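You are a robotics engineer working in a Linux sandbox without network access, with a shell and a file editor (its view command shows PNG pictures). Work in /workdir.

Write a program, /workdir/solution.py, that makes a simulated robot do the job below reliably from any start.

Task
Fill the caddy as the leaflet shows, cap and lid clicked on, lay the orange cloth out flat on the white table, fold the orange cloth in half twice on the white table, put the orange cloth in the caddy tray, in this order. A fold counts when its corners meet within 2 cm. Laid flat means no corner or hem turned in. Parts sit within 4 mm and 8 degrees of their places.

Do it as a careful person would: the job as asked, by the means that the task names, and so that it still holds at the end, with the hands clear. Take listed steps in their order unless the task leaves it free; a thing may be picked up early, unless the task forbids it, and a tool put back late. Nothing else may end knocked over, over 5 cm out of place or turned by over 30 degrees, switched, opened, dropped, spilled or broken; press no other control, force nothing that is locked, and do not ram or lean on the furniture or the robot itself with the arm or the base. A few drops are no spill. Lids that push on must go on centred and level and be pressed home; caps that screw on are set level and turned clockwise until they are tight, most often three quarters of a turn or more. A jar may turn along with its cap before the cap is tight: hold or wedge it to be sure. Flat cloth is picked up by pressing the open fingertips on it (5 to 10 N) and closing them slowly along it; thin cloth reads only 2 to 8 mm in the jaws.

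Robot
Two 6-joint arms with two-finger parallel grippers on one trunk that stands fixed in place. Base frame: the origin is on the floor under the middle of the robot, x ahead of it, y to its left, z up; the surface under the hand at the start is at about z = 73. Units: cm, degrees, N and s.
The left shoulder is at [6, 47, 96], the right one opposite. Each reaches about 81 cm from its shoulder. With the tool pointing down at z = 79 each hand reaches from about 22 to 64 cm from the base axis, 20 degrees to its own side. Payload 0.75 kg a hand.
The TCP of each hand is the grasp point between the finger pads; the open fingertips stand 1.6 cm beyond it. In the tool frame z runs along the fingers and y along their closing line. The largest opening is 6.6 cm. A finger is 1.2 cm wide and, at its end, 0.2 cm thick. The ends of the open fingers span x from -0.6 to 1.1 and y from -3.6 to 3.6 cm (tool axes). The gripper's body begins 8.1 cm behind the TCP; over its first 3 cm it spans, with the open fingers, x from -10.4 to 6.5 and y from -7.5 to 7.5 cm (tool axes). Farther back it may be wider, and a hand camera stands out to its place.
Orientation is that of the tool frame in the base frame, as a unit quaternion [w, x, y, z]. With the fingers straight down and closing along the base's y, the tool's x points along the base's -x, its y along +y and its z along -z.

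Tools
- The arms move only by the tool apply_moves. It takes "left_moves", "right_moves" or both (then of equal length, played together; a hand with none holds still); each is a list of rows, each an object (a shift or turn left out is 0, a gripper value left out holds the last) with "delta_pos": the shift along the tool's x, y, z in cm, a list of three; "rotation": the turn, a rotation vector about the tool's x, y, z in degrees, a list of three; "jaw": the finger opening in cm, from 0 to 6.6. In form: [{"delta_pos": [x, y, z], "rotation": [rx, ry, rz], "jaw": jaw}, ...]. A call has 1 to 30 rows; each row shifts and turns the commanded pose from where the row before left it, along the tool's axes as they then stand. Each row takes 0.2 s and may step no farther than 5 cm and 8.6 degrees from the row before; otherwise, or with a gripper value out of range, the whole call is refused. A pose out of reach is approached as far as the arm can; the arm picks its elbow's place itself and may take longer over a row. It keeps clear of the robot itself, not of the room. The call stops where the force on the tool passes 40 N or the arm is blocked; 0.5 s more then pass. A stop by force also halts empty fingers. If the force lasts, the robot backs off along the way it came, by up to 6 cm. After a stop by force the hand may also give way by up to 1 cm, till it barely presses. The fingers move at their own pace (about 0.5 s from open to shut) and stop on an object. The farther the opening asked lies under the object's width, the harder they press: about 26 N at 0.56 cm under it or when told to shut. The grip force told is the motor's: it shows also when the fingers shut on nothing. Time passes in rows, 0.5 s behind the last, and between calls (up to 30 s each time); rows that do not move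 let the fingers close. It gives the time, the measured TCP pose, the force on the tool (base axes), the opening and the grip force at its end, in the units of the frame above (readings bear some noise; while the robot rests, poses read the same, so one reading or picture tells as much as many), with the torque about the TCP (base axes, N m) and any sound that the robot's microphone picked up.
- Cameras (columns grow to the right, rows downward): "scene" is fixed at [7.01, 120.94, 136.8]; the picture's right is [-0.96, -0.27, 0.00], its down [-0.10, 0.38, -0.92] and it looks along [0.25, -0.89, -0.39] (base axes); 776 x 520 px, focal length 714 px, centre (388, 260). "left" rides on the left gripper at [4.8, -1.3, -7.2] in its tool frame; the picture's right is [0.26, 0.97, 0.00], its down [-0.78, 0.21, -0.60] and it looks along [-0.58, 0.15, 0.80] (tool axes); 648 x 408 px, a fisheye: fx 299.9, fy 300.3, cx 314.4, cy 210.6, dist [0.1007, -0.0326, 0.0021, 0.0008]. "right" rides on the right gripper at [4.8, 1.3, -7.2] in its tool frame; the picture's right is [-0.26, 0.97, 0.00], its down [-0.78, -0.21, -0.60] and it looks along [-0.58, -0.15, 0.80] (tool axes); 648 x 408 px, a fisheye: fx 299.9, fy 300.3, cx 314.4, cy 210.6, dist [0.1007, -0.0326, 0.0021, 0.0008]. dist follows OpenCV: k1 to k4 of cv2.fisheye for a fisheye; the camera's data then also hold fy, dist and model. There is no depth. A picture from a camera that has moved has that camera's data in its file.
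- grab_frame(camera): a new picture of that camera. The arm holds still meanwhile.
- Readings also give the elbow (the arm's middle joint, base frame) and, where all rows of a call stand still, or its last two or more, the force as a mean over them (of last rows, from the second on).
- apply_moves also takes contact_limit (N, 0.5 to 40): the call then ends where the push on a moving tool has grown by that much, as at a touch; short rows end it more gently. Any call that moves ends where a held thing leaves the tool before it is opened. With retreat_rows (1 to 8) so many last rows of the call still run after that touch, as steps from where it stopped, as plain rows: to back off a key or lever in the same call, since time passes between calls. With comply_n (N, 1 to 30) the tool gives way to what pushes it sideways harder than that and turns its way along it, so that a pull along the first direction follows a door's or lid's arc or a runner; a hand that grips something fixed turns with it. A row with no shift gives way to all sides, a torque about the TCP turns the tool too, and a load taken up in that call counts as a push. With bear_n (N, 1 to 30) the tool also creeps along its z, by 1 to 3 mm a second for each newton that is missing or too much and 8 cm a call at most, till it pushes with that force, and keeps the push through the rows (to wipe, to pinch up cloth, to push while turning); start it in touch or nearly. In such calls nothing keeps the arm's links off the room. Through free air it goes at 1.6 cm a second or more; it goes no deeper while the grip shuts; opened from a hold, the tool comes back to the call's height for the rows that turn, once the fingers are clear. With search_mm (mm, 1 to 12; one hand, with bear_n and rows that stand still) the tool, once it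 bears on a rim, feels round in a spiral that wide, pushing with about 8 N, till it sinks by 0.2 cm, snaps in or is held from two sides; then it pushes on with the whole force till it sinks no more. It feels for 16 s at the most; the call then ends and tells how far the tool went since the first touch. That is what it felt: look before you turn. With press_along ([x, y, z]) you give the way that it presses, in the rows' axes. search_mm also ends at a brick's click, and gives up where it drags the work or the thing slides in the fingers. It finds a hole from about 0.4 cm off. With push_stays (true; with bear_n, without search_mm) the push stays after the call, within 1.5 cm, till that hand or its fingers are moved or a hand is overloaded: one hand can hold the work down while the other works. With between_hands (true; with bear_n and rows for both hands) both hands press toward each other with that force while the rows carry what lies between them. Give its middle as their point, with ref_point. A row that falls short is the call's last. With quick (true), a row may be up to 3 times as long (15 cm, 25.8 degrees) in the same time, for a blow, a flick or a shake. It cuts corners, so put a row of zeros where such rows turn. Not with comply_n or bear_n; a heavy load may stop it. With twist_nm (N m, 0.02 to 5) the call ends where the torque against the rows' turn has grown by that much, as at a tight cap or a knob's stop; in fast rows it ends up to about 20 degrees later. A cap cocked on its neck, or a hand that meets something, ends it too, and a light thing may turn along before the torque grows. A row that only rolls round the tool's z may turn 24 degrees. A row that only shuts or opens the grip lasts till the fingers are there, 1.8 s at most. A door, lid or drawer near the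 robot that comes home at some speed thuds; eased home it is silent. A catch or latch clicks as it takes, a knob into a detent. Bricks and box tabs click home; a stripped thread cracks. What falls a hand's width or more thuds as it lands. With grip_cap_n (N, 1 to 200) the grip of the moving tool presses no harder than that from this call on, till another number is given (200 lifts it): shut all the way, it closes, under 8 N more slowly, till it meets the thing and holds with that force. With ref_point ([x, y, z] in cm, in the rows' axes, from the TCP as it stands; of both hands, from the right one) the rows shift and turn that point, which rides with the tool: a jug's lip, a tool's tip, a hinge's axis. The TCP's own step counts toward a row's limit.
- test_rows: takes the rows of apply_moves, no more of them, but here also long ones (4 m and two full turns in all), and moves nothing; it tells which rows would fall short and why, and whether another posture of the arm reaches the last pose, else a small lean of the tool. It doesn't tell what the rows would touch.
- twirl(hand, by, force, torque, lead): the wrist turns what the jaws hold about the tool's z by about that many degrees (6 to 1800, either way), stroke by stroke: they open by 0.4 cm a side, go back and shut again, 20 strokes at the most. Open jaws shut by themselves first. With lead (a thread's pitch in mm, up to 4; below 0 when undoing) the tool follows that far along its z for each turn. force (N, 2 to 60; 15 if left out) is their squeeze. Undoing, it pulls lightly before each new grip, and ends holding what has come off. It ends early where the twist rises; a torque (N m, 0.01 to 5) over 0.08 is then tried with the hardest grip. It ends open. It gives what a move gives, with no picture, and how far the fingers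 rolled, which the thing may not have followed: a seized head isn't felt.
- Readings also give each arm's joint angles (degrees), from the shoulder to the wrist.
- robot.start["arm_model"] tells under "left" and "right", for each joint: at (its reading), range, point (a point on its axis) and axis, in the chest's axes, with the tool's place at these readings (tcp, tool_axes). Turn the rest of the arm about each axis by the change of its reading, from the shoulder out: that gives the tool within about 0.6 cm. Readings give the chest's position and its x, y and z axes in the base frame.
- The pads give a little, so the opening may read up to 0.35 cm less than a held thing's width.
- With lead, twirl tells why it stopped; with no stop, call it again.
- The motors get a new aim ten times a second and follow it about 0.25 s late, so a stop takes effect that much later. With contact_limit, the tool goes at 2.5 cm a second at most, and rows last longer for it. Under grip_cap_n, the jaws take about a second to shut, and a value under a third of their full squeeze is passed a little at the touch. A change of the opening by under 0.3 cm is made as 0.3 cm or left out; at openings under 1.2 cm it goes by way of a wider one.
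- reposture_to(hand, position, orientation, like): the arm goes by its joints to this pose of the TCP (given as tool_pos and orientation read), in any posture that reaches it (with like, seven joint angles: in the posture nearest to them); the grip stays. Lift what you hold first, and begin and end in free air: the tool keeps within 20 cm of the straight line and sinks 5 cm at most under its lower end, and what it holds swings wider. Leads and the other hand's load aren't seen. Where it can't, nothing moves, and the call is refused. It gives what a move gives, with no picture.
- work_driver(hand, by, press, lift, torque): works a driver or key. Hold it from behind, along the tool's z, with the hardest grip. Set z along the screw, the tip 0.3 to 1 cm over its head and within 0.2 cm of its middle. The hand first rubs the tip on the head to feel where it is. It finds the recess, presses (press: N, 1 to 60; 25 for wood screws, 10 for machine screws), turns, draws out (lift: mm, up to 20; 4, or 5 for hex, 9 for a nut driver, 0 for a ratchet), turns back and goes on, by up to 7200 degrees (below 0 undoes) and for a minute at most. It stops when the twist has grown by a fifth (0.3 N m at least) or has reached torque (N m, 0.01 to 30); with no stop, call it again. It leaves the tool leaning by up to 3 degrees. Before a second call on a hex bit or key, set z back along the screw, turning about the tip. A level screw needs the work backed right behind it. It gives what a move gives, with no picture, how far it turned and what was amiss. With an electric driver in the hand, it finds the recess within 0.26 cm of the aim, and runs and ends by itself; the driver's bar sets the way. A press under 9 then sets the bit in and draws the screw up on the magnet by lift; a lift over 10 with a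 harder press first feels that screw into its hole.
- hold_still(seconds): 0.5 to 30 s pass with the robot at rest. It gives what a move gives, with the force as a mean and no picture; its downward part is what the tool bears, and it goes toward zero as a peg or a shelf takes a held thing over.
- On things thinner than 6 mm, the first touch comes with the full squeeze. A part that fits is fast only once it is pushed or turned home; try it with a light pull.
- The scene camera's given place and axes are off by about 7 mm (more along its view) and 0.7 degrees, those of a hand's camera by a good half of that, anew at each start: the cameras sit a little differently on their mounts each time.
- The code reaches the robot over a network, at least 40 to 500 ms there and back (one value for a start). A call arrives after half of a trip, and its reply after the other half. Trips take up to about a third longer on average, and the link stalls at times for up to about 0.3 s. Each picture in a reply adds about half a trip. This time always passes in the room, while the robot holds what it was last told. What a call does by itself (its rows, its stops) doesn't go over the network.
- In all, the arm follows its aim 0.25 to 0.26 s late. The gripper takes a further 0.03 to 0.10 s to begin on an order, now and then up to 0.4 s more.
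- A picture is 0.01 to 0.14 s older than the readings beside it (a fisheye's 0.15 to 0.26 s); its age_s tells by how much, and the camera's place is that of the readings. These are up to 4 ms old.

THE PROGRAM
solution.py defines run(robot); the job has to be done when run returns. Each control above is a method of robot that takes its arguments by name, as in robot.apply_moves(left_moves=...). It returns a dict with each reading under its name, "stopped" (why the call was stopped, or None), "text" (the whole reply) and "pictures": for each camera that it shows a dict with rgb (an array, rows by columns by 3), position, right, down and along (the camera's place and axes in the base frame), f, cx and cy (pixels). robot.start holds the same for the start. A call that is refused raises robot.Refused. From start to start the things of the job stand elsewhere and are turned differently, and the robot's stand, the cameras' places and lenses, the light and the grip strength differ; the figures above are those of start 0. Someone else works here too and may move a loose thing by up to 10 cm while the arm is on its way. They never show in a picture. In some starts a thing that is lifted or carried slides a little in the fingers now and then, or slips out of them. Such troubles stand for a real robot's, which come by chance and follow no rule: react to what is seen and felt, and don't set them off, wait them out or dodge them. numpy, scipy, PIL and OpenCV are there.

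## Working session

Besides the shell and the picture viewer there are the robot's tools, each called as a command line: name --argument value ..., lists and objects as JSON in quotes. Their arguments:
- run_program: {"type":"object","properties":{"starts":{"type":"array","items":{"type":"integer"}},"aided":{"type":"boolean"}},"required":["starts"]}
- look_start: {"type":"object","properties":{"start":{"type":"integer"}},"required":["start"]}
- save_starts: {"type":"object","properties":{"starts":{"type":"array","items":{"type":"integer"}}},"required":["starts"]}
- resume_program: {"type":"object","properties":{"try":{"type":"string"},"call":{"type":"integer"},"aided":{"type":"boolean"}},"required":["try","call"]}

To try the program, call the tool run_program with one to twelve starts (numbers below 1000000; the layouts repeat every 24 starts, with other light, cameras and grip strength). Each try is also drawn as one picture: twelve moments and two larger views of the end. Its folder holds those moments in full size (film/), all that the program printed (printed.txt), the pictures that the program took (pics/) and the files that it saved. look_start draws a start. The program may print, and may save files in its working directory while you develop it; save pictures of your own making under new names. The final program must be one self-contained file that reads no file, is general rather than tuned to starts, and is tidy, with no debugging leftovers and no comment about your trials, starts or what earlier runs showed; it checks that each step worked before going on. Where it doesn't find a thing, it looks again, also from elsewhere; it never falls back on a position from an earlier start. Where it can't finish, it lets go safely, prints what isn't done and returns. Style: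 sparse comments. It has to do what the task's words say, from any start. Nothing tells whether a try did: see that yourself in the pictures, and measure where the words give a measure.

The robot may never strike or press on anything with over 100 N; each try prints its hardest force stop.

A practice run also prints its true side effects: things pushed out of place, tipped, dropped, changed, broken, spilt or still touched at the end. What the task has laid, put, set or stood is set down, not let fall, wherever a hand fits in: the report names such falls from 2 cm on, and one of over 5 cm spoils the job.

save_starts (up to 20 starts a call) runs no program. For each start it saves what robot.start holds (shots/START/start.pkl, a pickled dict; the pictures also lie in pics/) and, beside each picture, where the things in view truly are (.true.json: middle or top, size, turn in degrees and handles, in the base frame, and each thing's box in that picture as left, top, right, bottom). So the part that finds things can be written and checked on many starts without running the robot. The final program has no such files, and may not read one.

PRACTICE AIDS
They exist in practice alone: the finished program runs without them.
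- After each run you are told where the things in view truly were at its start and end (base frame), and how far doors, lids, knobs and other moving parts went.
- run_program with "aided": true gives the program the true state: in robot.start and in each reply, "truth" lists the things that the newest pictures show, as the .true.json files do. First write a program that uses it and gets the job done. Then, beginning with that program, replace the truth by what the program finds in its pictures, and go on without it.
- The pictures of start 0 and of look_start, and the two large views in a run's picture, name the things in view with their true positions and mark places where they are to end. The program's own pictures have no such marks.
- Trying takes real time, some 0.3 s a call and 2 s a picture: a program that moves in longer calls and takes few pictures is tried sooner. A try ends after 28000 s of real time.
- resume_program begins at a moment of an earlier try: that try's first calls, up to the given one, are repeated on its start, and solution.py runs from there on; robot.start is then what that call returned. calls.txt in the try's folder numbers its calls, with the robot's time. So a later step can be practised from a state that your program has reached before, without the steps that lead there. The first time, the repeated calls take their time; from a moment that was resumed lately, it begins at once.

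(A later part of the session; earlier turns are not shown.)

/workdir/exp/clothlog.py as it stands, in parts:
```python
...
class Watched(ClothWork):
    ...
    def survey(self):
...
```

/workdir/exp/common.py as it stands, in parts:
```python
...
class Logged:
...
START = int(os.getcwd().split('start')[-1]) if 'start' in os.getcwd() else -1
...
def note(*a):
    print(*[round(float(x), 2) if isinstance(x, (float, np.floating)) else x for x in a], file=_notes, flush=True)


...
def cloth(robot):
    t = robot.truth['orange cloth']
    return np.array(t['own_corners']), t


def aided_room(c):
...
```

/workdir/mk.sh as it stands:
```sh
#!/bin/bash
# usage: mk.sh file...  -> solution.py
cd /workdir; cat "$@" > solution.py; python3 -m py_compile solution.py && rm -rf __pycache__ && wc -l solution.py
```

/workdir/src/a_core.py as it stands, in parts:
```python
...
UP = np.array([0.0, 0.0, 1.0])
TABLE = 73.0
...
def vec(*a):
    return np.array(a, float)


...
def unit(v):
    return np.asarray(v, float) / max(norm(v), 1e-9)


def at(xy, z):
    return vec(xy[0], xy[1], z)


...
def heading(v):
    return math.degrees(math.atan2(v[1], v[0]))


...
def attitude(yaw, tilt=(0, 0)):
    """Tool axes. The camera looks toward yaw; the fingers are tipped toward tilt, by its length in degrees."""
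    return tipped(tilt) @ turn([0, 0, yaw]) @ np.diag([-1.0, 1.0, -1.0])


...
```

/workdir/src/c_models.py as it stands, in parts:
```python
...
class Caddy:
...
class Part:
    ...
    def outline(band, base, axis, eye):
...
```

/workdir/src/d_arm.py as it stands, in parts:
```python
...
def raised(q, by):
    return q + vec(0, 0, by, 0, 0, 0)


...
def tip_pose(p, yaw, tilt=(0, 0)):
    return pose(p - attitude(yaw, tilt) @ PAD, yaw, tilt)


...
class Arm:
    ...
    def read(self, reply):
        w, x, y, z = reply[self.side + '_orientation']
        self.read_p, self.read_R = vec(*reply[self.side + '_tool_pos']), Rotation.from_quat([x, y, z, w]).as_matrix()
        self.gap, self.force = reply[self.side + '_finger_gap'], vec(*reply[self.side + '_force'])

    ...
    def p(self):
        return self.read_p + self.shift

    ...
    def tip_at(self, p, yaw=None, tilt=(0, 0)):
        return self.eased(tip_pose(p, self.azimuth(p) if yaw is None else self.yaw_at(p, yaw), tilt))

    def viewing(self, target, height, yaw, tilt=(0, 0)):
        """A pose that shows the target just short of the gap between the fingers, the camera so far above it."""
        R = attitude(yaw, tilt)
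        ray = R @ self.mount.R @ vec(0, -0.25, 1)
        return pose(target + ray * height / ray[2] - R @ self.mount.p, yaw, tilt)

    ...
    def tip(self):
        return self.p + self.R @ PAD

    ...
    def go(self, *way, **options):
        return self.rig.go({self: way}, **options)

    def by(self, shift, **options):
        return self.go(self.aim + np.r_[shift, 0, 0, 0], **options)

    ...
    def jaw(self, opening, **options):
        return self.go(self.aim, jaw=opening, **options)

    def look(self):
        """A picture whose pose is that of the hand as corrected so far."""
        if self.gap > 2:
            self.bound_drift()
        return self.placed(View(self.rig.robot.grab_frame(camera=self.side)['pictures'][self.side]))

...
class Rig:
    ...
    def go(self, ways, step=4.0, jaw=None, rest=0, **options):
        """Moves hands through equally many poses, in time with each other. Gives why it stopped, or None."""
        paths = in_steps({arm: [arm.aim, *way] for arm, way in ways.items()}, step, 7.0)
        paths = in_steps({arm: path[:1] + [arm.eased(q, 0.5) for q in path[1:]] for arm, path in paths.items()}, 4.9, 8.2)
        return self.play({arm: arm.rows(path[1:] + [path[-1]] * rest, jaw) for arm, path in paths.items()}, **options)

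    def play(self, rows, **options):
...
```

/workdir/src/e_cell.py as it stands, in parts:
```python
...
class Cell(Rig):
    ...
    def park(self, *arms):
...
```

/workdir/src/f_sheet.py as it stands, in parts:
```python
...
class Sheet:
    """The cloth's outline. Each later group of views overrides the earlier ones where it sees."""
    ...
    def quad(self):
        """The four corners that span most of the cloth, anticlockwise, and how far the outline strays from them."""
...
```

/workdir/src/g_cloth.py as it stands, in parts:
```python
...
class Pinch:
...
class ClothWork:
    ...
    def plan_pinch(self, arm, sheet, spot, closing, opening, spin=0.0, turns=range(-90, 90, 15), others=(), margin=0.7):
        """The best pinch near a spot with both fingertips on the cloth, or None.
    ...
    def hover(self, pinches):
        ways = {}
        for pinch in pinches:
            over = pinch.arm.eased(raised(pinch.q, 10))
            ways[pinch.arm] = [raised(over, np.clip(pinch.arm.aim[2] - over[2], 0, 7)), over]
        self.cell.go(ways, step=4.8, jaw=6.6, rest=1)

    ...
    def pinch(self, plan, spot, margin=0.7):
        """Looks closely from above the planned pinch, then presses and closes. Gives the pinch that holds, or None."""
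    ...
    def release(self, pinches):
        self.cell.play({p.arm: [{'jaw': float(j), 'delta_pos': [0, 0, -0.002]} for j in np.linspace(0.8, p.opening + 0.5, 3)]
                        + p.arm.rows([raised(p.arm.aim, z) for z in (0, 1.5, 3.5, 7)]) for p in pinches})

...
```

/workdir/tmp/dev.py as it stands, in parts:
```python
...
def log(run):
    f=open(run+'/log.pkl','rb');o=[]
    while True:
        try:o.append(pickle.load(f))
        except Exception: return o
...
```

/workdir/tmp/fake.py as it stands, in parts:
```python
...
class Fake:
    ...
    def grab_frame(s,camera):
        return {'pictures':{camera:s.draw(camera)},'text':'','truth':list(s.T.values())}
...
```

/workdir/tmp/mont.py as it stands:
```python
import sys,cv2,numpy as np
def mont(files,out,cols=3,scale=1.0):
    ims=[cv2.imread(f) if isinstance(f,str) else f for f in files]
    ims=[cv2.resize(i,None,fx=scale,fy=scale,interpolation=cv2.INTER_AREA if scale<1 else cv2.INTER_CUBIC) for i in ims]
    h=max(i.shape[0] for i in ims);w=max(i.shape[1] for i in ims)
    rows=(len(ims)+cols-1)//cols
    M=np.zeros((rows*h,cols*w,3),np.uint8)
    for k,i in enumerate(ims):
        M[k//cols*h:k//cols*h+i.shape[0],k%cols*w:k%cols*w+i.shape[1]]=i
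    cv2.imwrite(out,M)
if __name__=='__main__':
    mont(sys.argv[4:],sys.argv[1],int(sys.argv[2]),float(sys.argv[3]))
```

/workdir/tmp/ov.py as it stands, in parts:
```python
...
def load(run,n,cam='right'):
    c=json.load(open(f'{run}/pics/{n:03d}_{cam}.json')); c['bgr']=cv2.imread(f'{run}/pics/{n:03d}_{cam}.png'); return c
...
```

```bash
cd /workdir; cat > tmp/q1.py <<'E'
exec(open('/workdir/tmp/dev.py').read())
L=log('runs/010_start3')
for e in L[60:82]:
    r=e[3]; T={t['name']:t for t in r.get('truth') or []}
    print(e[0],e[1],r.get('time'),round(e[4]),len(T), np.ravel(T['orange cloth']['own_corners']) if 'orange cloth' in T else None)
print({k:v for k,v in T.items()}.get('orange cloth') or [t for e in L for t in e[3].get('truth') or [] if t['name']=='orange cloth'][-1])
print(L[72][3]['text'])
E
python3 tmp/q1.py; sed -n 60,72p runs/010_start3/calls.txt | cut -c1-150; sed -n 78,86p runs/010_start7/calls.txt | cut -c1-150; ls runs/010_start7; grep -h hang runs/010_start*/notes.txt | head -50
```

```text
60 apply_moves 137.6 449 10 [ 36.4  12.  101.8  35.8 -12.   99.1  27.3 -12.1  82.   30.5  10.1  79.9]
61 apply_moves 138.4 452 10 [ 35.9  12.2 101.9  34.7 -11.3  98.7  28.9 -13.1  81.6  29.7  10.4  80. ]
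62 grab_frame None 454 10 [ 35.8  12.2 101.9  34.6 -11.3  98.7  29.1 -13.1  81.6  29.3  10.2  80. ]
63 apply_moves 141.6 464 10 [ 27.1  12.1  90.2  26.2 -11.7  87.4  19.8 -12.5  70.   21.8  10.2  68.1]
64 grab_frame None 467 10 [ 27.1  12.1  90.2  26.2 -11.7  87.3  19.6 -12.4  70.   21.2  10.1  68.1]
65 apply_moves 146.3 485 12 [ 61.7  12.   73.1  62.  -11.8  73.1  37.3 -14.7  74.   35.6  11.8  73.7]
66 apply_moves 150.2 498 12 [ 61.8  13.8  73.1  62.5 -13.   73.1  37.  -14.8  73.7  35.6  11.7  73.7]
67 apply_moves 154.1 503 10 [ 61.8  13.8  73.1  62.5 -13.   73.1  37.  -14.8  73.7  35.6  11.7  73.7]
68 grab_frame None 505 10 [ 61.8  13.8  73.1  62.5 -13.   73.1  37.  -14.8  73.7  35.6  11.7  73.7]
69 apply_moves 158.3 510 12 [ 61.8  13.8  73.1  62.5 -13.   73.1  37.  -14.8  73.7  35.6  11.7  73.7]
70 grab_frame None 512 12 [ 61.8  13.8  73.1  62.5 -13.   73.1  37.  -14.8  73.7  35.6  11.7  73.7]
71 apply_moves 160.0 515 12 [ 61.9  13.8  73.3  62.5 -13.   73.1  37.  -14.8  73.7  35.6  11.7  73.7]
72 apply_moves 166.3 537 12 [ 62.7  12.5  74.2  62.6 -12.8  73.1  37.1 -14.6  73.8  35.8  11.8  73.7]
73 grab_frame None 540 12 [ 62.7  12.5  74.2  62.6 -12.8  73.1  37.1 -14.6  73.8  35.8  11.8  73.7]
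74 apply_moves 168.1 545 12 [ 62.7  12.4  74.2  63.  -12.8  73.1  37.1 -14.6  73.8  35.8  11.8  73.7]
75 apply_moves 172.1 559 12 [ 62.8  12.1  74.2  63.  -11.8  73.4  37.1 -14.8  73.9  36.1  11.8  73.7]
76 apply_moves 175.9 573 12 [ 43.8  11.1  77.2  43.  -12.6  75.3  36.6 -14.9  73.7  36.   11.7  73.7]
77 grab_frame None 575 12 [ 43.8  11.1  77.2  43.  -12.6  75.3  36.6 -14.9  73.7  36.   11.7  73.7]
78 grab_frame None 578 12 [ 43.8  11.1  77.2  43.  -12.6  75.3  36.6 -14.9  73.7  36.   11.7  73.7]
79 apply_moves 178.1 586 12 [ 41.3  10.4  75.   38.6 -14.1  73.2  32.7 -15.2  74.1  36.1  11.1  73.7]
80 apply_moves 179.2 590 12 [ 41.4  10.4  74.6  38.9 -13.8  73.2  33.  -15.2  74.2  36.2  11.1  73.8]
81 grab_frame None 592 12 [ 41.4  10.4  74.6  38.9 -13.8  73.2  33.  -15.2  74.2  36.2  11.1  73.8]
{'name': 'orange cloth', 'centre': [39.9, -2.4, 73.3], 'corners': [[33.0, -15.2, 74.2], [43.4, -16.6, 74.4], [47.9, 10.2, 73.2], [36.2, 11.1, 73.8]], 'top_z': 74.7, 'own_corners': [[41.4, 10.4, 74.6], [38.9, -13.8, 73.2], [33.0, -15.2, 74.2], [36.2, 11.1, 73.8]], 'lies_open': 0.44}
time: 166.3
left_tool_pos: [60.11, 11.02, 75.26]
left_orientation: [0.191, 0.023, 0.981, -0.026]
left_force: [-3.2, 2.3, 6.1]
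left_mean force: [-5.67, 4.29, 6.86]
left_ft_torque: [-0.07, 0.04, 0.0]
left_finger_gap: 0.17
left_grasp_force: 31.7
left_joint angles: [36.7, 65.1, 0.0, 43.4, -12.8, 52.3, 40.0]
left_elbow: [29.82, 29.19, 103.2]
right_tool_pos: [60.11, -11.99, 83.39]
right_orientation: [0.212, -0.005, 0.977, -0.008]
right_force: [-2.5, -2.7, -0.1]
right_mean force: [-0.01, -0.31, 0.99]
right_ft_torque: [0.02, 0.01, 0.01]
right_finger_gap: 6.58
right_grasp_force: 0.1
right_joint angles: [37.6, 57.0, 0.0, 44.0, -17.5, 60.8, 43.2]
right_elbow: [28.52, -29.7, 107.29]
left joints allow a turn about the tool's z of: [210.0, -130.0]
chest position: [0.0, -0.01, 96.01]
chest axes: [[1.0, 0.0, 0.0001], [0.0, 1.0, 0.0], [-0.0001, 0.0, 1.0]]
60 137.6 s apply_moves
61 138.4 s apply_moves
62 138.6 s grab_frame
63 141.6 s apply_moves
64 141.7 s grab_frame
65 146.3 s apply_moves
66 150.2 s apply_moves
67 154.1 s apply_moves
68 154.3 s grab_frame
69 158.3 s apply_moves
70 158.4 s grab_frame
71 160.0 s apply_moves
72 166.3 s apply_moves
78 204.6 s apply_moves
79 205.0 s grab_frame
80 209.8 s apply_moves
81 213.0 s apply_moves
82 218.0 s apply_moves
83 218.4 s grab_frame
84 222.9 s apply_moves
85 223.4 s grab_frame
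86 225.4 s apply_moves
calls.txt
film
film.png
log.pkl
notes.txt
pics
printed.txt
s01.png
s02.png
s03.png
s04.png
s05.png
s06.png
s07.png
solution.py
state022.pkl
state031.pkl
state049.pkl
state065.pkl
state083.pkl
state100.pkl
state113.pkl
115    hang [41.8 -8.7 80.8] [39.7 23.4 73.2 42.6  5.2 73.1 42.6 -9.9 79.6 46.9  8.3 73.1]
81    hang [ 59.  -12.  101.3] [ 60.   14.2  98.   56.9  -3.8  84.6  59.7 -12.3 101.2  62.9  -4.6  89.7]
37    hang [ 58.7 -10.4 101.5] [ 55.3  15.8 102.7  56.8   9.   89.   60.8 -11.9  94.1  60.9  -1.6  88.4]
60    hang [ 59. -12. 101.] [ 55.8  12.5 101.4  56.3   9.4  88.3  59.2 -14.9  97.   61.7   1.4  88.2]
114    hang [ 58.8 -12.2 100.6] [ 58.9  14.4  98.9  60.4   3.1  96.2  63.9 -12.3  99.9  61.2   1.7  94.7]
33    hang [ 58.9  -6.4 100.6] [56.   0.3 88.  60.3 -8.3 96.3 62.3  7.1 86.7 54.3 16.4 99.9]
52    hang [ 29.6  -4.2 102.9] [ 26.1  -7.9  80.1  29.9  -2.9  99.2  31.8  14.6 101.   25.6  17.6  81.4]
73    hang [ 30.6 -14.5 102.7] [ 31.6  28.9  80.5  31.7  21.3  73.7  39.5  23.2  82.3  30.1  26.4 103.4]
42    hang [ 64.1 -14.2 100.6] [ 64.2  15.   99.6  62.2   0.4  81.3  64.3 -16.3  97.9  65.5   0.4  87.3]
57    hang [ 35.   -8.9 101.5] [ 32.9   9.6  77.8  36.6 -12.3  80.1  37.4 -10.1 100.9  33.5   8.7 103.6]
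72    hang [ 35.1 -10.6 101.9] [ 33.9  10.4 102.2  33.9 -11.2 101.9  35.2 -13.8  80.3  38.2  11.3  79.4]
88    hang [ 63.8 -10.2 100.7] [ 61.8  10.5  98.7  61.9 -10.8 100.6  62.6 -17.8  82.4  65.5   7.2  76.1]
105    hang [ 32.9 -12.3  82.2] [ 30.5  10.4  81.   30.1  -9.1  74.   42.7 -18.2  73.2  53.2   6.4  74. ]
41    hang [ 64.2 -12.7 100. ] [ 64.5  13.9  96.7  68.   -2.1  80.6  66.6 -13.4  98.1  66.9  -6.4  92.7]
62    hang [ 35.1 -10.4 101.7] [ 35.8  12.2 101.9  34.6 -11.3  98.7  29.1 -13.1  81.6  29.3  10.2  80. ]
64    hang [ 26.1 -10.1  90.2] [ 27.1  12.1  90.2  26.2 -11.7  87.3  19.6 -12.4  70.   21.2  10.1  68.1]
106    hang [ 49.7 -36.6  90.9] [ 47.  -40.1  75.6  48.2 -33.7  79.8  49.3 -30.4  81.   44.4 -41.7  79.2]
39    hang [ 56.6  -2.8 101.5] [51.7 13.6 89.3 56.1 -2.4 98.1 60.6  3.6 82.9 54.8 25.3 93.2]
58    hang [ 30.1  -0.9 101.7] [ 27.   20.7  80.5  29.4  -1.7  82.   31.9  -3.1 101.4  31.8  21.1 101.7]
60    hang [21.2 -0.5 90.2] [18.6 20.4 68.4 22.3 -1.9 70.7 22.8 -2.9 90.6 22.8 21.  89.7]
97    hang [ 30.5  -3.  102. ] [ 26.8  16.8  81.7  29.   -4.7  89.   29.3   1.   94.3  32.3  23.2 101.6]
99    hang [21.1 -2.8 90.5] [17.8 15.8 69.1 21.1 -4.9 77.8 20.7  0.3 82.4 23.3 22.7 89.1]
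155    hang [ 45.1 -13.8  89.7] [ 40.6 -17.1  83.5  40.6 -12.2  87.   49.7 -14.9  89.1  43.6 -11.7  81.5]
36    hang [ 29.9  -3.8 102.6] [ 24.2  15.8  82.8  35.4  -0.3  82.2  33.   -5.7 103.2  28.8  14.5 105.5]
60    hang [ 58.3   2.2 104.3] [ 55.2   2.7 100.4  59.3   8.4  86.7  59.9  -0.8  73.1  60.1   8.9  76.7]
84    hang [ 59.   -8.5 100.1] [ 57.3  16.1 100.5  61.2   4.3  84.9  55.5 -11.1  99.2  64.6   2.   85.7]
113    hang [58.7 -2.1 99.4] [57.7 13.1 98.5 61.2 12.1 82.4 57.4  2.9 79.  57.  -5.6 99.1]
41    hang [ 58.9  -9.1 102.3] [ 59.2   4.   91.8  60.   -6.9 101.5  59.6 -12.4 101.8  64.3   2.3 100.4]
60    hang [ 59.   -8.7 100.9] [ 55.2   7.2  81.   57.4 -10.8  85.5  62.2 -12.1  95.6  56.7   2.5  94. ]
77    hang [ 30.4 -12.8 102.5] [ 32.    9.1 101.1  29.8 -12.5 104.7  22.   -8.8  78.7  30.   12.1  80.6]
79    hang [ 21.3 -12.4  90.5] [ 22.9   8.8  89.3  20.3 -11.9  92.7  15.3  -5.8  66.5  20.   12.3  68.8]
120    hang [ 44.7 -46.3  90.2] [ 46.2 -55.3  77.3  46.9 -47.9  75.3  42.6 -47.9  75.9  44.6 -42.5  90.4]
45    hang [ 59.   -8.8 100.9] [ 60.6  -9.   99.6  57.7 -12.3  86.8  61.6  10.9  83.6  55.    9.   98.8]
67    hang [ 31.1 -18.7 102.3] [ 31.8 -21.   86.6  33.7 -15.   74.4  28.9 -18.4  79.9  25.9 -20.2 100.3]
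69    hang [ 21.4 -19.   90.4] [ 22.5 -20.8  74.4  25.7 -15.1  73.1  19.4 -18.3  67.9  16.5 -20.7  88.2]
88    hang [ 58.4  -5.3 102.1] [ 59.6  -3.9  85.6  58.1   4.9  98.3  56.1   0.2 102.1  65.8  -4.4  83.4]
```

```bash
cd /workdir
cat > exp/res.py <<'E'

def restore(robot, path):
    st = pickle.load(open(path, 'rb'))
    c = object.__new__(Cell); c.robot = robot; c.heard = ''
    for side in ('left', 'right'):
        a = object.__new__(Arm); vars(a).update(st['arms'][side]); a.rig = c
        a.mount = object.__new__(Mount); vars(a.mount).update(st['mounts'][side])
        setattr(c, side, a)
    c.arms = (c.left, c.right); c.caddy = Caddy(*st['caddy'])
    for k, t in st['truth'].items(): robot.truth.setdefault(k, t)
    return c, st


def tell(c, label):
    note(c.robot.n, label, 'L', c.left.tip.round(1), c.left.gap, 'R', c.right.tip.round(1), c.right.gap, '|', ' '.join(str(p) for p in cloth(c.robot)[0]))
E
cat > exp/f1.py <<'E'

def raw_pinch(c, arm, q, opening, force, pace=0.5):
    arm.go(raised(q, 5), raised(q, 0.6), jaw=opening)
    jaws = np.linspace(opening, 0, int(opening / pace) + 1)[1:]
    c.play({arm: [{}] * 4}, bear_n=force, press_along=(-UP @ arm.R).tolist())
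    z = arm.tip[2]
    rows = [{}] * 2 + [{'jaw': float(j), 'delta_pos': [0, 0, 0.002]} for j in jaws] + [{}] * 2
    c.play({arm: rows}, bear_n=force, press_along=(-UP @ arm.R).tolist())
    return z


def run(robot):
    robot = Logged(robot)
    c, st = restore(robot, {3: '/workdir/runs/010_start3/state068.pkl', 7: '/workdir/runs/010_start7/state083.pkl'}[START])
    aided_room(c)
    w = Watched(c); vars(w).update(st['work'])
    sheet = w.survey()
    corners = sheet.quad()[0]
    order = corners[np.argsort(corners[:, 0])]
    near, far = (pair[np.argsort(-pair[:, 1])] for pair in (order[:2], order[2:]))
    way = unit(far.mean(0) - near.mean(0))
    plans = [w.plan_pinch(arm, sheet, p, heading(near[0] - near[1]), 3.6, turns=(0, -15, 15)) for arm, p in zip(c.arms, near)]
    w.hover(plans)
    pinches = [w.pinch(plan, p) for plan, p in zip(plans, near)]
    tell(c, 'pinched')
    T = 30 if START == 7 else 0
    back = max(-5, w.front + 1 - pinches[0].spot[0])
    for s, z, lean, pic in ((2, 6, 0, 0), (4, 16, 0.3, 0), (3, 27, 1, 1), (back, 27, 1, 0), (back + 1, 24, 1, 0), (-1, 21.5, 1, 1), (3, 19, 1, 0), (8, 15.5, 1, 1), (10, 12, 0.5, 1),
                            (8, 9, 0, 0), (4, 5.5, 0, 1), (1, 2.5, 0, 2), (0, 0.4, 0, 0)):
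        c.go({p.arm: [p.arm.tip_at(at(p.spot + s * way, TABLE + z), p.q[3], -lean * T * way)] for p in pinches}, step=2.5)
        if pic: robot.grab_frame(camera='scene')
        if pic == 2: c.left.look(); c.right.look()
        tell(c, 's %d z %d' % (s, z))
    w.release(pinches); tell(c, 'released')
    w.middle = (3 * near.mean(0) + far.mean(0)) / 4
    sheet = w.survey()
    tests = {3: [(0, 4, 6), (1, 4, 15), (0, 4, 28), (1, 6.4, 10)], 7: [(0, 2.5, 10), (1, 6.4, 25), (0, 5, 3), (1, 2.5, 25)]}[START]
    for k, opening, force in tests:
        arm = c.arms[k]
        C = cloth(robot)[0]; two = C[np.argsort(-arm.sign * C[:, 1])[:2]]
        spot = vec(two[:, 0].max() + 2.5, arm.sign * ((arm.sign * two[:, 1]).min() - opening / 2 - 1.5))
        q = arm.tip_at(at(spot, TABLE), 0)
        arm.go(raised(q, 12), jaw=opening, step=4.8)
        z = raw_pinch(c, arm, q, opening, force)
        tell(c, 'TEST op %.1f F %d z0 %.2f' % (opening, force, z))
        arm.go(raised(q, 6), rest=1); robot.grab_frame(camera='scene'); arm.look()
        tell(c, '   lifted')
        arm.go(raised(q, 0.4))
        w.release([Pinch(arm, q, opening, 0)])
        tell(c, '   released')
    w.survey()
E
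./mk.sh src/*.py exp/common.py exp/clothlog.py exp/res.py exp/f1.py
```

```text
1441 solution.py
```

resume_program --try "010_start3" --call 67 --aided true

```text
start 3: the program crashed; ended at 303 s after 84 calls; force stops 0; side effects: care spray on the floor; care cap on the floor; screen cloth is still touched; picture: runs/011_start3/film.png
truly, at the start (base frame, cm): screen spray middle [38.6, -0.6, 77.8], turned -166.0 degrees; dust brush middle [35.6, -30.5, 79.1], turned -90.0 degrees; putty tin middle [36.0, -37.6, 74.8], turned -133.0 degrees; spray cap middle [44.0, -13.2, 74.5], turned -169.0 degrees; putty lid middle [34.1, -23.5, 73.6], turned 7.0 degrees; orange cloth middle [55.2, -5.3, 75.1], its own corners [[46.6, -1.1, 73.1], [49.5, -5.8, 73.1], [62.3, -12.0, 73.1], [53.9, 0.9, 73.1]], 22% lying open; white table top [61.8, 23.0, 73.0], turned -90.0 degrees; caddy tray top [50.3, -30.0, 73.6], turned -90.0 degrees; brush stand middle [35.6, -30.5, 74.2], turned -90.0 degrees; cleaning caddy middle [53.2, -30.0, 74.8], turned -90.0 degrees
truly, at the end (base frame, cm): screen spray middle [24.8, -8.8, 1.6], turned 169.0 degrees; dust brush middle [35.6, -30.5, 79.1], turned -90.0 degrees; putty tin middle [36.0, -37.6, 74.8], turned -133.0 degrees; spray cap middle [31.6, -11.4, 1.5], turned 101.0 degrees; putty lid middle [34.1, -23.5, 73.6], turned 7.0 degrees; orange cloth middle [39.7, -1.5, 73.6], its own corners [[32.5, 11.4, 73.7], [35.9, -9.2, 73.0], [35.7, -9.3, 73.5], [34.2, 8.5, 74.2]], 42% lying open; white table top [61.8, 23.0, 73.0], turned -90.0 degrees; caddy tray top [50.3, -30.0, 73.6], turned -90.0 degrees; brush stand middle [35.6, -30.5, 74.2], turned -90.0 degrees; cleaning caddy middle [53.2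, -30.0, 74.8], turned -90.0 degrees; green t-shirt middle [55.2, 44.1, 76.5], its own corners (two of the hem, then the upper outer ends) [[57.6, 38.1, 73.1], [52.9, 43.2, 73.1], [56.2, 54.9, 73.1], [59.1, 46.6, 73.1]], the middle of its top edge [57.4, 45.7, 80.7], 17% lying open; leaflet middle [77.7, -20.1, 86.3], turned -89.0 degrees
Traceback (most recent call last):
  File "solution.py", line 1439, in run
    w.release([Pinch(arm, q, opening, 0)])
    ~~~~~~~~~^^^^^^^^^^^^^^^^^^^^^^^^^^^^^
  File "solution.py", line 1006, in release
    self.cell.play({p.arm: [{'jaw': float(j), 'delta_pos': [0, 0, -0.002]} for j in np.linspace(0.8, p.opening + 0.5, 3)]
    ~~~~~~~~~~~~~~^^^^^^^^^^^^^^^^^^^^^^^^^^^^^^^^^^^^^^^^^^^^^^^^^^^^^^^^^^^^^^^^^^^^^^^^^^^^^^^^^^^^^^^^^^^^^^^^^^^^^^^
  File "solution.py", line 717, in play
    reply = self.robot.apply_moves(**{arm.side + '_moves': r[k:k + 30] for arm, r in rows.items()}, **options)
  File "solution.py", line 1261, in call
    r = fn(**kw); self.n += 1; self.last = r
Refused: 6.9 is not a number from 0 to 6.6
```

resume_program --try "010_start7" --call 82 --aided true

```text
start 7: the program crashed; ended at 272 s after 21 calls; force stops 0; side effects: care spray on the floor; care tin on the floor; screen cloth is still touched; picture: runs/012_start7/film.png
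truly, at the start (base frame, cm): screen spray middle [38.8, -2.5, 77.8], turned 122.0 degrees; dust brush middle [30.2, -44.2, 79.1], turned -100.0 degrees; putty tin middle [34.1, -26.0, 74.8], turned -35.0 degrees; spray cap middle [29.4, -38.5, 74.5], turned 106.0 degrees; putty lid middle [31.4, -15.3, 73.6], turned 161.0 degrees; orange cloth middle [52.0, -16.9, 74.4], its own corners [[41.6, -10.9, 73.6], [46.9, -16.3, 73.1], [56.1, -26.4, 73.1], [56.2, -12.1, 75.6]], 31% lying open; white table top [56.8, 13.0, 73.0], turned -90.0 degrees; caddy tray top [45.3, -40.0, 73.6], turned -90.0 degrees; brush stand middle [30.2, -44.2, 74.2], turned -100.0 degrees; cleaning caddy middle [48.2, -40.0, 74.8], turned -90.0 degrees; green t-shirt middle [50.2, 34.1, 76.5], its own corners (two of the hem, then the upper outer ends) [[52.6, 28.1, 73.1], [47.9, 33.2, 73.1], [51.2, 44.9, 73.1], [54.1, 36.6, 73.1]], the middle of its top edge [52.4, 35.7, 80.7], 17% lying open
truly, at the end (base frame, cm): dust brush middle [30.2, -44.2, 79.1], turned -100.0 degrees; spray cap middle [29.4, -38.5, 74.5], turned 106.0 degrees; orange cloth middle [43.0, -2.3, 73.3], its own corners [[56.4, 10.7, 73.1], [55.8, -15.7, 73.9], [29.2, -14.9, 73.3], [30.9, 9.5, 73.1]], 91% lying open; white table top [56.8, 13.0, 73.0], turned -90.0 degrees; caddy tray top [45.3, -40.0, 73.6], turned -90.0 degrees; green t-shirt middle [50.2, 34.1, 76.5], its own corners (two of the hem, then the upper outer ends) [[52.6, 28.1, 73.1], [47.9, 33.2, 73.1], [51.2, 44.9, 73.1], [54.1, 36.6, 73.1]], the middle of its top edge [52.4, 35.7, 80.7], 17% lying open; brush stand middle [30.2, -44.2, 74.2], turned -100.0 degrees; cleaning caddy middle [48.2, -40.0, 74.8], turned -90.0 degrees; leaflet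 middle [73.7, -29.6, 86.3], turned -89.0 degrees
Traceback (most recent call last):
  File "solution.py", line 1420, in run
    c.go({p.arm: [p.arm.tip_at(at(p.spot + s * way, TABLE + z), p.q[3], -lean * T * way)] for p in pinches}, step=2.5)
          ^^^^^
AttributeError: 'NoneType' object has no attribute 'arm'
```

```bash
cd /workdir; ls runs | tail -3
```

```text
010_start9
011_start3
012_start7
```

```bash
cd /workdir; cat runs/011_start3/notes.txt; echo; cat runs/012_start7/notes.txt; ls runs/011_start3/pics | tail -40
```

```text
2 SURVEY 1 area 0.92 open 0.94 [ 61.8  13.8  73.1  62.5 -13.   73.1  37.  -14.8  73.7  35.6  11.7  73.7] flat True stray 0.71
6  pinch l 0 [36.8  8.7] off [-0.  0. -0.] yaw 1 lean 0 op 3.6 margin 0.94 GAP 0.0 None
11  pinch l 1 [36.8  7.6] off [ 0.  -0.2 -0. ] yaw 1 lean 0 op 4.1 margin 1.22 GAP 0.0 None
16  pinch l 2 [37.   6.2] off [ 0.1  0.2 -0.1] yaw 1 lean 0 op 4.6 margin 1.22 GAP 0.9 None
19  pinch r 0 [ 38.  -11.8] off [-0.4 -0.5  0.2] yaw 1 lean 0 op 3.6 margin 0.44 GAP 0.0 None
24  pinch r 1 [ 38.2 -11.2] off [-0.   0.2  0.1] yaw 1 lean 0 op 4.1 margin 1.28 GAP 0.17 None
24 pinched L [37.2  6.4 72.9] 0.92 R [ 38.2 -11.   73.1] 0.17 | [61.2 13.5 73.1] [ 62.1 -13.2  73.1] [ 37.4 -12.5  73. ] [36.2  8.  73.4]
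25 s 2 z 6 L [38.2  7.1 77.2] 0.92 R [ 39.2 -11.5  77.5] 0.17 | [61.  13.3 73.1] [ 62.2 -13.2  73.1] [ 38.1 -12.4  76.2] [37.   8.7 77.7]
26 s 4 z 16 L [40.5  7.  87. ] 0.92 R [ 41.5 -11.2  87.3] 0.17 | [57.2 11.8 73.1] [ 57.1 -14.8  73.1] [ 40.3 -11.9  86.1] [39.3  8.5 87.5]
28 s 3 z 27 L [40.2  6.9 98.5] 0.92 R [ 41.3 -11.1  98.3] 0.17 | [39.8 11.3 76.3] [ 42.4 -14.7  76.3] [ 40.  -11.7  97. ] [39.   8.4 99. ]
29 s -5 z 27 L [32.1  6.1 98.8] 0.92 R [ 33.5 -11.2  99.2] 0.17 | [31.2 10.1 76.6] [ 33.3 -15.6  77.4] [ 32.1 -11.9  97.9] [30.8  7.7 99.3]
30 s -4 z 24 L [32.8  6.1 97. ] 0.92 R [ 34.1 -11.   97.3] 0.17 | [32.7 10.6 74.7] [ 35.  -15.1  75.3] [ 32.8 -11.6  95.9] [31.5  7.7 97.4]
32 s -1 z 21 L [35.7  6.8 94. ] 0.92 R [ 36.8 -11.3  94.2] 0.17 | [35.6 11.4 73.1] [ 36.1 -15.   73.1] [ 35.5 -11.9  92.8] [34.4  8.3 94.5]
33 s 3 z 19 L [39.6  6.9 91.5] 0.92 R [ 40.6 -11.2  91.8] 0.17 | [35.6 11.4 73.1] [ 36.9 -15.3  73.1] [ 39.4 -11.8  90.5] [38.4  8.4 92. ]
35 s 8 z 15 L [44.6  6.9 88. ] 0.92 R [ 45.6 -10.8  88. ] 0.17 | [35.7 11.2 73.6] [ 37.4 -15.4  73.1] [ 44.4 -11.4  86.7] [43.5  8.4 88.5]
37 s 10 z 12 L [46.7  7.2 84.4] 0.92 R [ 47.6 -10.9  84.6] 0.17 | [35.9 11.1 74.1] [ 37.6 -15.4  73.1] [ 46.4 -11.5  83.2] [45.5  8.7 84.9]
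38 s 8 z 9 L [44.9  7.2 80.3] 0.92 R [ 45.8 -11.4  80.4] 0.17 | [35.9 11.1 74.1] [ 37.6 -15.4  73.1] [ 44.6 -12.1  79.1] [43.7  8.7 80.8]
40 s 4 z 5 L [40.8  7.2 77. ] 0.92 R [ 41.7 -11.5  77.1] 0.17 | [35.9 11.1 74.1] [ 37.5 -15.4  73.1] [ 40.5 -12.3  75.9] [39.7  8.8 77.5]
44 s 1 z 2 L [37.6  7.1 74.1] 0.92 R [ 38.7 -11.6  74.4] 0.17 | [35.5 11.3 74.2] [ 36.6 -15.5  73.1] [ 37.5 -12.6  73.2] [36.5  8.6 74.6]
45 s 0 z 0 L [37.2  6.7 73.4] 0.92 R [ 38.1 -11.5  73.4] 0.17 | [35.5 11.2 74.4] [ 36.5 -15.7  73.1] [ 37.2 -13.1  73.2] [36.1  8.4 73.8]
46 released L [36.7  7.4 78.7] 5.07 R [ 37.5 -12.1  78.8] 4.66 | [35.3 12.4 73.6] [ 36.2 -14.9  73.1] [ 36.7 -14.2  73.3] [35.7 10.1 73.3]
48 SURVEY 2 area 0.48 open 0.50 [ 35.3  12.4  73.6  36.2 -14.9  73.1  36.7 -14.2  73.3  35.7  10.1  73.3] flat False stray 0.44
52 TEST op 4.0 F 6 z0 73.10 L [38.1  6.6 73. ] 0.2 R [ 37.6 -22.9 111.8] 6.6 | [35.6 11.5 73.3] [ 36.2 -15.   73.1] [ 36.7 -14.3  73.2] [37.5  9.1 74.2]
55    lifted L [37.6  7.4 77.4] 0.2 R [ 37.6 -22.9 111.9] 6.6 | [33.7 12.5 73.1] [ 36.  -14.4  73.1] [ 36.5 -13.6  73.2] [36.3 10.2 77.4]
57    released L [37.7  7.6 78.7] 4.51 R [ 37.6 -23.  111.9] 6.6 | [33.7 12.6 73.1] [ 36.  -14.4  73.1] [ 36.5 -13.6  73.2] [36.6 10.6 74.2]
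61 TEST op 4.0 F 15 z0 73.18 L [37.8  7.4 79. ] 4.51 R [39.4 -9.8 73.2] 0.17 | [33.7 12.6 73.1] [ 36.7 -12.2  73.1] [ 37.  -11.7  73.3] [36.5 10.7 74.2]
64    lifted L [37.8  7.4 79.1] 4.51 R [ 38.3 -11.1  77. ] 0.17 | [34.1 12.5 73.3] [ 34.9 -14.4  73.1] [ 35.8 -12.6  76.1] [36.3 10.3 74.1]
66    released L [37.8  7.3 79.2] 4.51 R [ 38.1 -11.3  78. ] 4.54 | [34.1 12.5 73.3] [ 34.1 -14.4  73.1] [ 35.4 -14.1  73.2] [36.4 10.3 74.1]
70 TEST op 4.0 F 28 z0 73.06 L [40.1  5.2 73. ] 0.24 R [ 38.2 -11.1  78.4] 4.54 | [36.5  9.8 75.1] [ 33.9 -13.7  73.1] [ 35.  -13.4  73.2] [39.4  7.7 73.4]
73    lifted L [37.6  8.3 74.7] 0.24 R [ 38.2 -11.1  78.4] 4.54 | [32.7 12.2 73.1] [ 33.5 -11.4  73.1] [ 34.5 -11.   73.2] [36.1 10.6 74.8]
75    released L [37.2  8.4 76. ] 4.51 R [ 38.2 -11.1  78.5] 4.54 | [32.9 14.3 73.6] [ 33.6 -12.2  73.1] [ 34.6 -11.8  73.2] [35.9 12.1 73.9]
79 TEST op 6.4 F 10 z0 73.21 L [37.4  8.3 76.4] 4.51 R [36.9 -7.5 73.2] 0.42 | [32.5 12.9 73.9] [ 34.4 -10.7  73.7] [35.4 -9.3 73.3] [34.2 10.  74.1]
82    lifted L [37.5  8.3 76.4] 4.51 R [36.4 -8.3 77.1] 0.31 | [32.6 11.4 73.8] [ 34.7 -11.   74.3] [ 35.  -10.   77.4] [34.   8.3 74.1]

2 SURVEY 1 area 0.97 open 0.94 [ 57.2  11.4  73.1  56.9 -15.3  74.   31.1 -15.7  73.5  31.1  10.8  73.1] flat True stray 0.92
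6  pinch l 0 [32.4  8.2] off [-0.1  0.   0.1] yaw -3 lean 0 op 3.6 margin 0.81 GAP 0.2 None
9  pinch r 0 [ 32.8 -12.4] off [-0.1 -0.3 -0.1] yaw -3 lean 0 op 3.6 margin 0.68 GAP 0.0 None
14  pinch r 1 [ 32.5 -11.7] off [ 0.  -0.1 -0.1] yaw -3 lean 0 op 4.1 margin 1.08 GAP 0.0 None
19  pinch r 2 [ 32.3 -11.4] off [-0.1  0.4 -0.1] yaw -3 lean 0 op 4.6 margin 1.58 GAP 0.02 None
21 pinched L [32.2  8.1 73.1] 0.19 R [ 31.7 -12.7  81.5] 6.6 | [56.4 10.7 73.1] [ 55.8 -15.7  73.9] [ 29.2 -14.9  73.3] [30.9  9.5 73.1]
104_left.json
104_left.png
107_right.json
107_right.png
113_right.json
113_right.png
120_scene.json
120_scene.png
124_scene.json
124_scene.png
127_scene.json
127_scene.png
129_scene.json
129_scene.png
132_scene.json
132_scene.png
134_scene.json
134_scene.png
135_left.json
135_left.png
136_right.json
136_right.png
140_right.json
140_right.png
148_scene.json
148_scene.png
149_left.json
149_left.png
158_scene.json
158_scene.png
159_right.json
159_right.png
168_scene.json
168_scene.png
169_left.json
169_left.png
178_scene.json
178_scene.png
179_right.json
179_right.png
```

```bash
cd /workdir; python3 - <<'E'
import cv2,numpy as np,sys
sys.path.insert(0,'tmp')
from mont import mont
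d='runs/011_start3/pics/'
ims=[]
for n in (120,124,127,129,132,134,148,158,168,178):
    im=cv2.imread(d+f'{n}_scene.png')[150:400,230:500]
    ims.append(cv2.resize(im,None,fx=1.5,fy=1.5,interpolation=cv2.INTER_CUBIC))
mont(ims,'tmp/m.png',4,1)
ims=[cv2.imread(d+f) for f in ('135_left.png','136_right.png','140_right.png','149_left.png','159_right.png','179_right.png')]
mont(ims,'tmp/m2.png',3,0.8)
E
```

```text
(no output)
```

View /workdir/tmp/m.png

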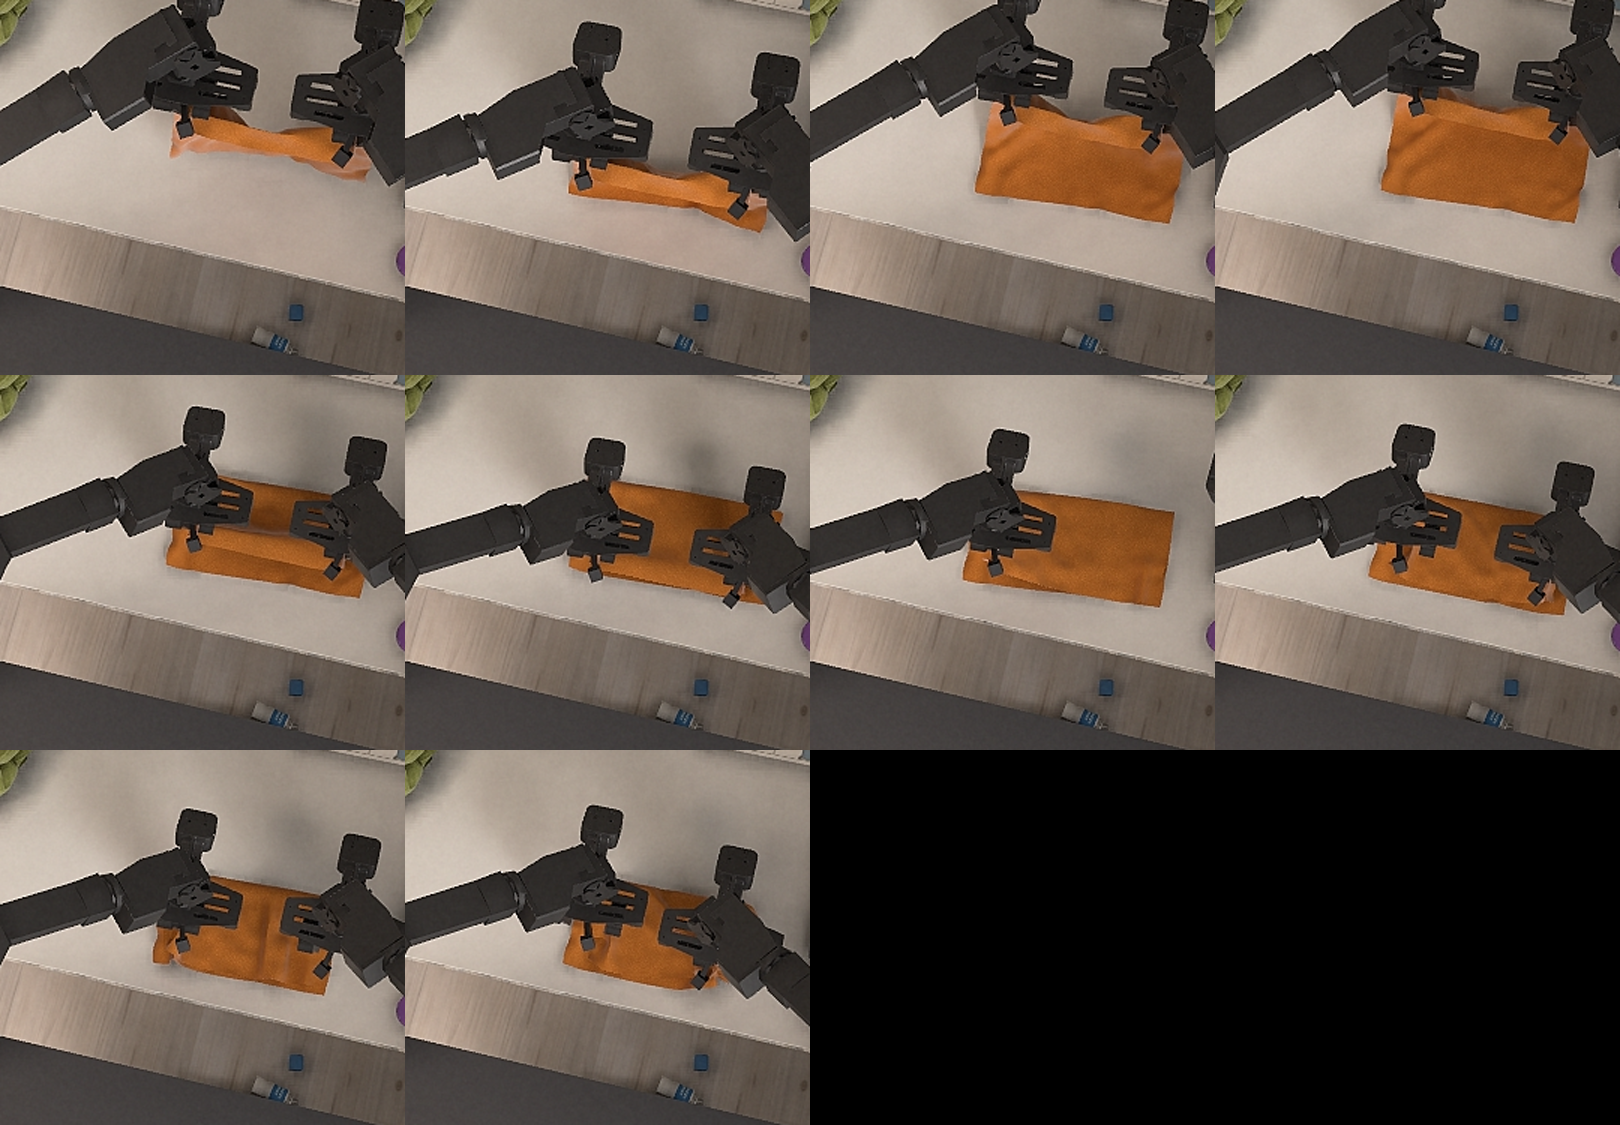

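View /workdir/tmp/m2.png

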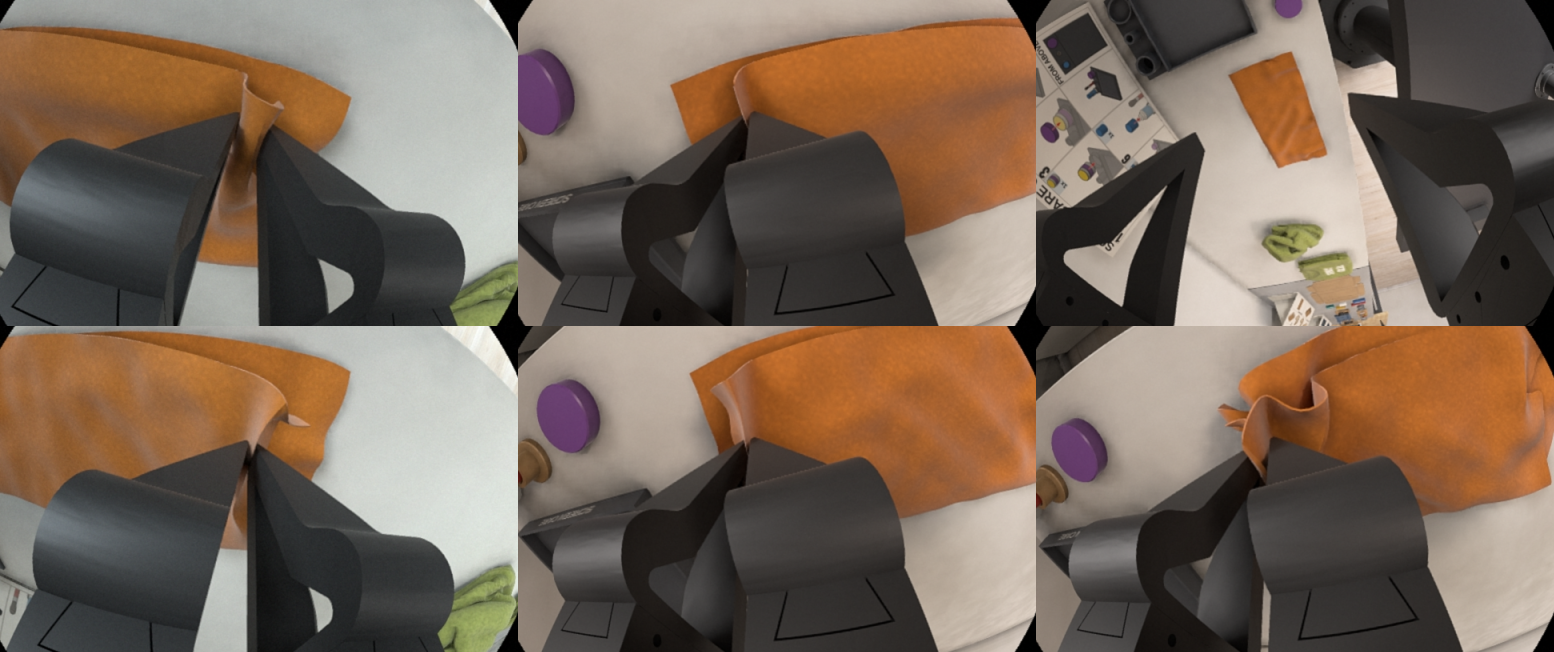

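```bash
cd /workdir
ls runs/011_start3; sed -n '1,3p;112,118p' runs/011_start3/calls.txt; wc -l runs/011_start3/calls.txt
cat > exp/f2.py <<'E'

def watched_pinch(c, arm, q, opening, force, label, stops=(4.5, 2.5, 1.2, 0)):
    arm.go(raised(q, 12), jaw=opening, step=4.8)
    arm.go(raised(q, 5), raised(q, 0.9))
    down = (-UP @ arm.R).tolist()
    c.play({arm: [{}] * 5}, bear_n=force, press_along=down)
    arm.look(); tell(c, label)
    last = opening
    for stop in stops:
        jaws = np.linspace(last, stop, max(2, int((last - stop) / 0.5) + 1))[1:]; last = stop
        c.play({arm: [{'jaw': float(j), 'delta_pos': [0, 0, 0.002]} for j in jaws] + [{}] * (stop == 0) * 2}, bear_n=force, press_along=down)
        arm.look(); tell(c, '  jaw %.1f' % stop)
    arm.go(raised(q, 7), rest=1); arm.look(); tell(c, '  lifted')
    arm.go(raised(q, 0.3))
    c.play({arm: [{'jaw': float(j), 'delta_pos': [0, 0, 0.002]} for j in np.linspace(0.6, opening, 8)]})
    arm.go(raised(q, 10)); tell(c, '  released')


def run(robot):
    robot = Logged(robot)
    c, st = restore(robot, '/workdir/runs/011_start3/state048.pkl')
    aided_room(c)
    L, R = c.arms
    c.park(L)
    watched_pinch(c, R, R.tip_at(vec(38.8, -2, TABLE), 0), 6.6, 8, 'interior')
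    R.look(); C = cloth(robot)[0]
    watched_pinch(c, R, tip_pose(vec(39.3, min(C[1, 1], C[2, 1]) + 2.3, TABLE), 0, (0, 1.5)), 6.6, 8, 'outer finger outside')
    c.park(R)
    C = cloth(robot)[0]; y = max(C[0, 1], C[3, 1])
    # scoop: hand leans so that only the outer finger touches
    R0 = attitude(0, (0, -35)); low = R0 @ vec(0, 2.0, 0); low = low if low[2] < 0 else -low
    def at_low(p): return tip_pose(p - low, 0, (0, -35))
    L.go(raised(at_low(vec(41, y + 1.5, TABLE)), 12), raised(at_low(vec(41, y + 1.5, TABLE)), 1), jaw=4.0, step=4.8)
    down = (-UP @ L.R).tolist()
    c.play({L: [{}] * 5}, bear_n=4, press_along=down); L.look(); tell(c, 'scoop')
    for k in range(3):
        c.play({L: [{'delta_pos': (vec(0, -0.4, 0) @ L.R).tolist()}] * 4}, bear_n=4, press_along=down); L.look(); tell(c, '  slid')
    L.jaw(0, rest=3); L.look(); tell(c, '  shut')
    L.by(vec(0, 0, 7), rest=1); L.look(); tell(c, '  lifted')
    L.by(vec(0, 0, -6)); L.jaw(3, rest=1); L.by(vec(0, 3, 3)); L.by(vec(0, 0, 8)); c.park(L)
    R.go(R.viewing(vec(42, -2, TABLE), 35, 0), jaw=6.6, rest=1)
    S = Sheet([R.look()]); x = S.outline[np.abs(S.outline[:, 1] + 6) < 1, 0].max(); note('spine', x)
    watched_pinch(c, R, R.tip_at(vec(x - 1.5, -6, TABLE), 90), 5, 8, 'across spine', (3, 1.2, 0))
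E
./mk.sh src/*.py exp/common.py exp/clothlog.py exp/res.py exp/f2.py
```

```text
calls.txt
film
film.png
log.pkl
notes.txt
pics
printed.txt
s01.png
s02.png
solution.py
state002.pkl
state048.pkl
1 3.3 s apply_moves
2 4.8 s apply_moves
3 5.0 s grab_frame
112 223.7 s apply_moves
113 226.4 s apply_moves
114 230.2 s apply_moves
115 230.4 s grab_frame
116 233.8 s apply_moves
117 235.3 s apply_moves
118 236.8 s apply_moves
150 runs/011_start3/calls.txt
1433 solution.py
```

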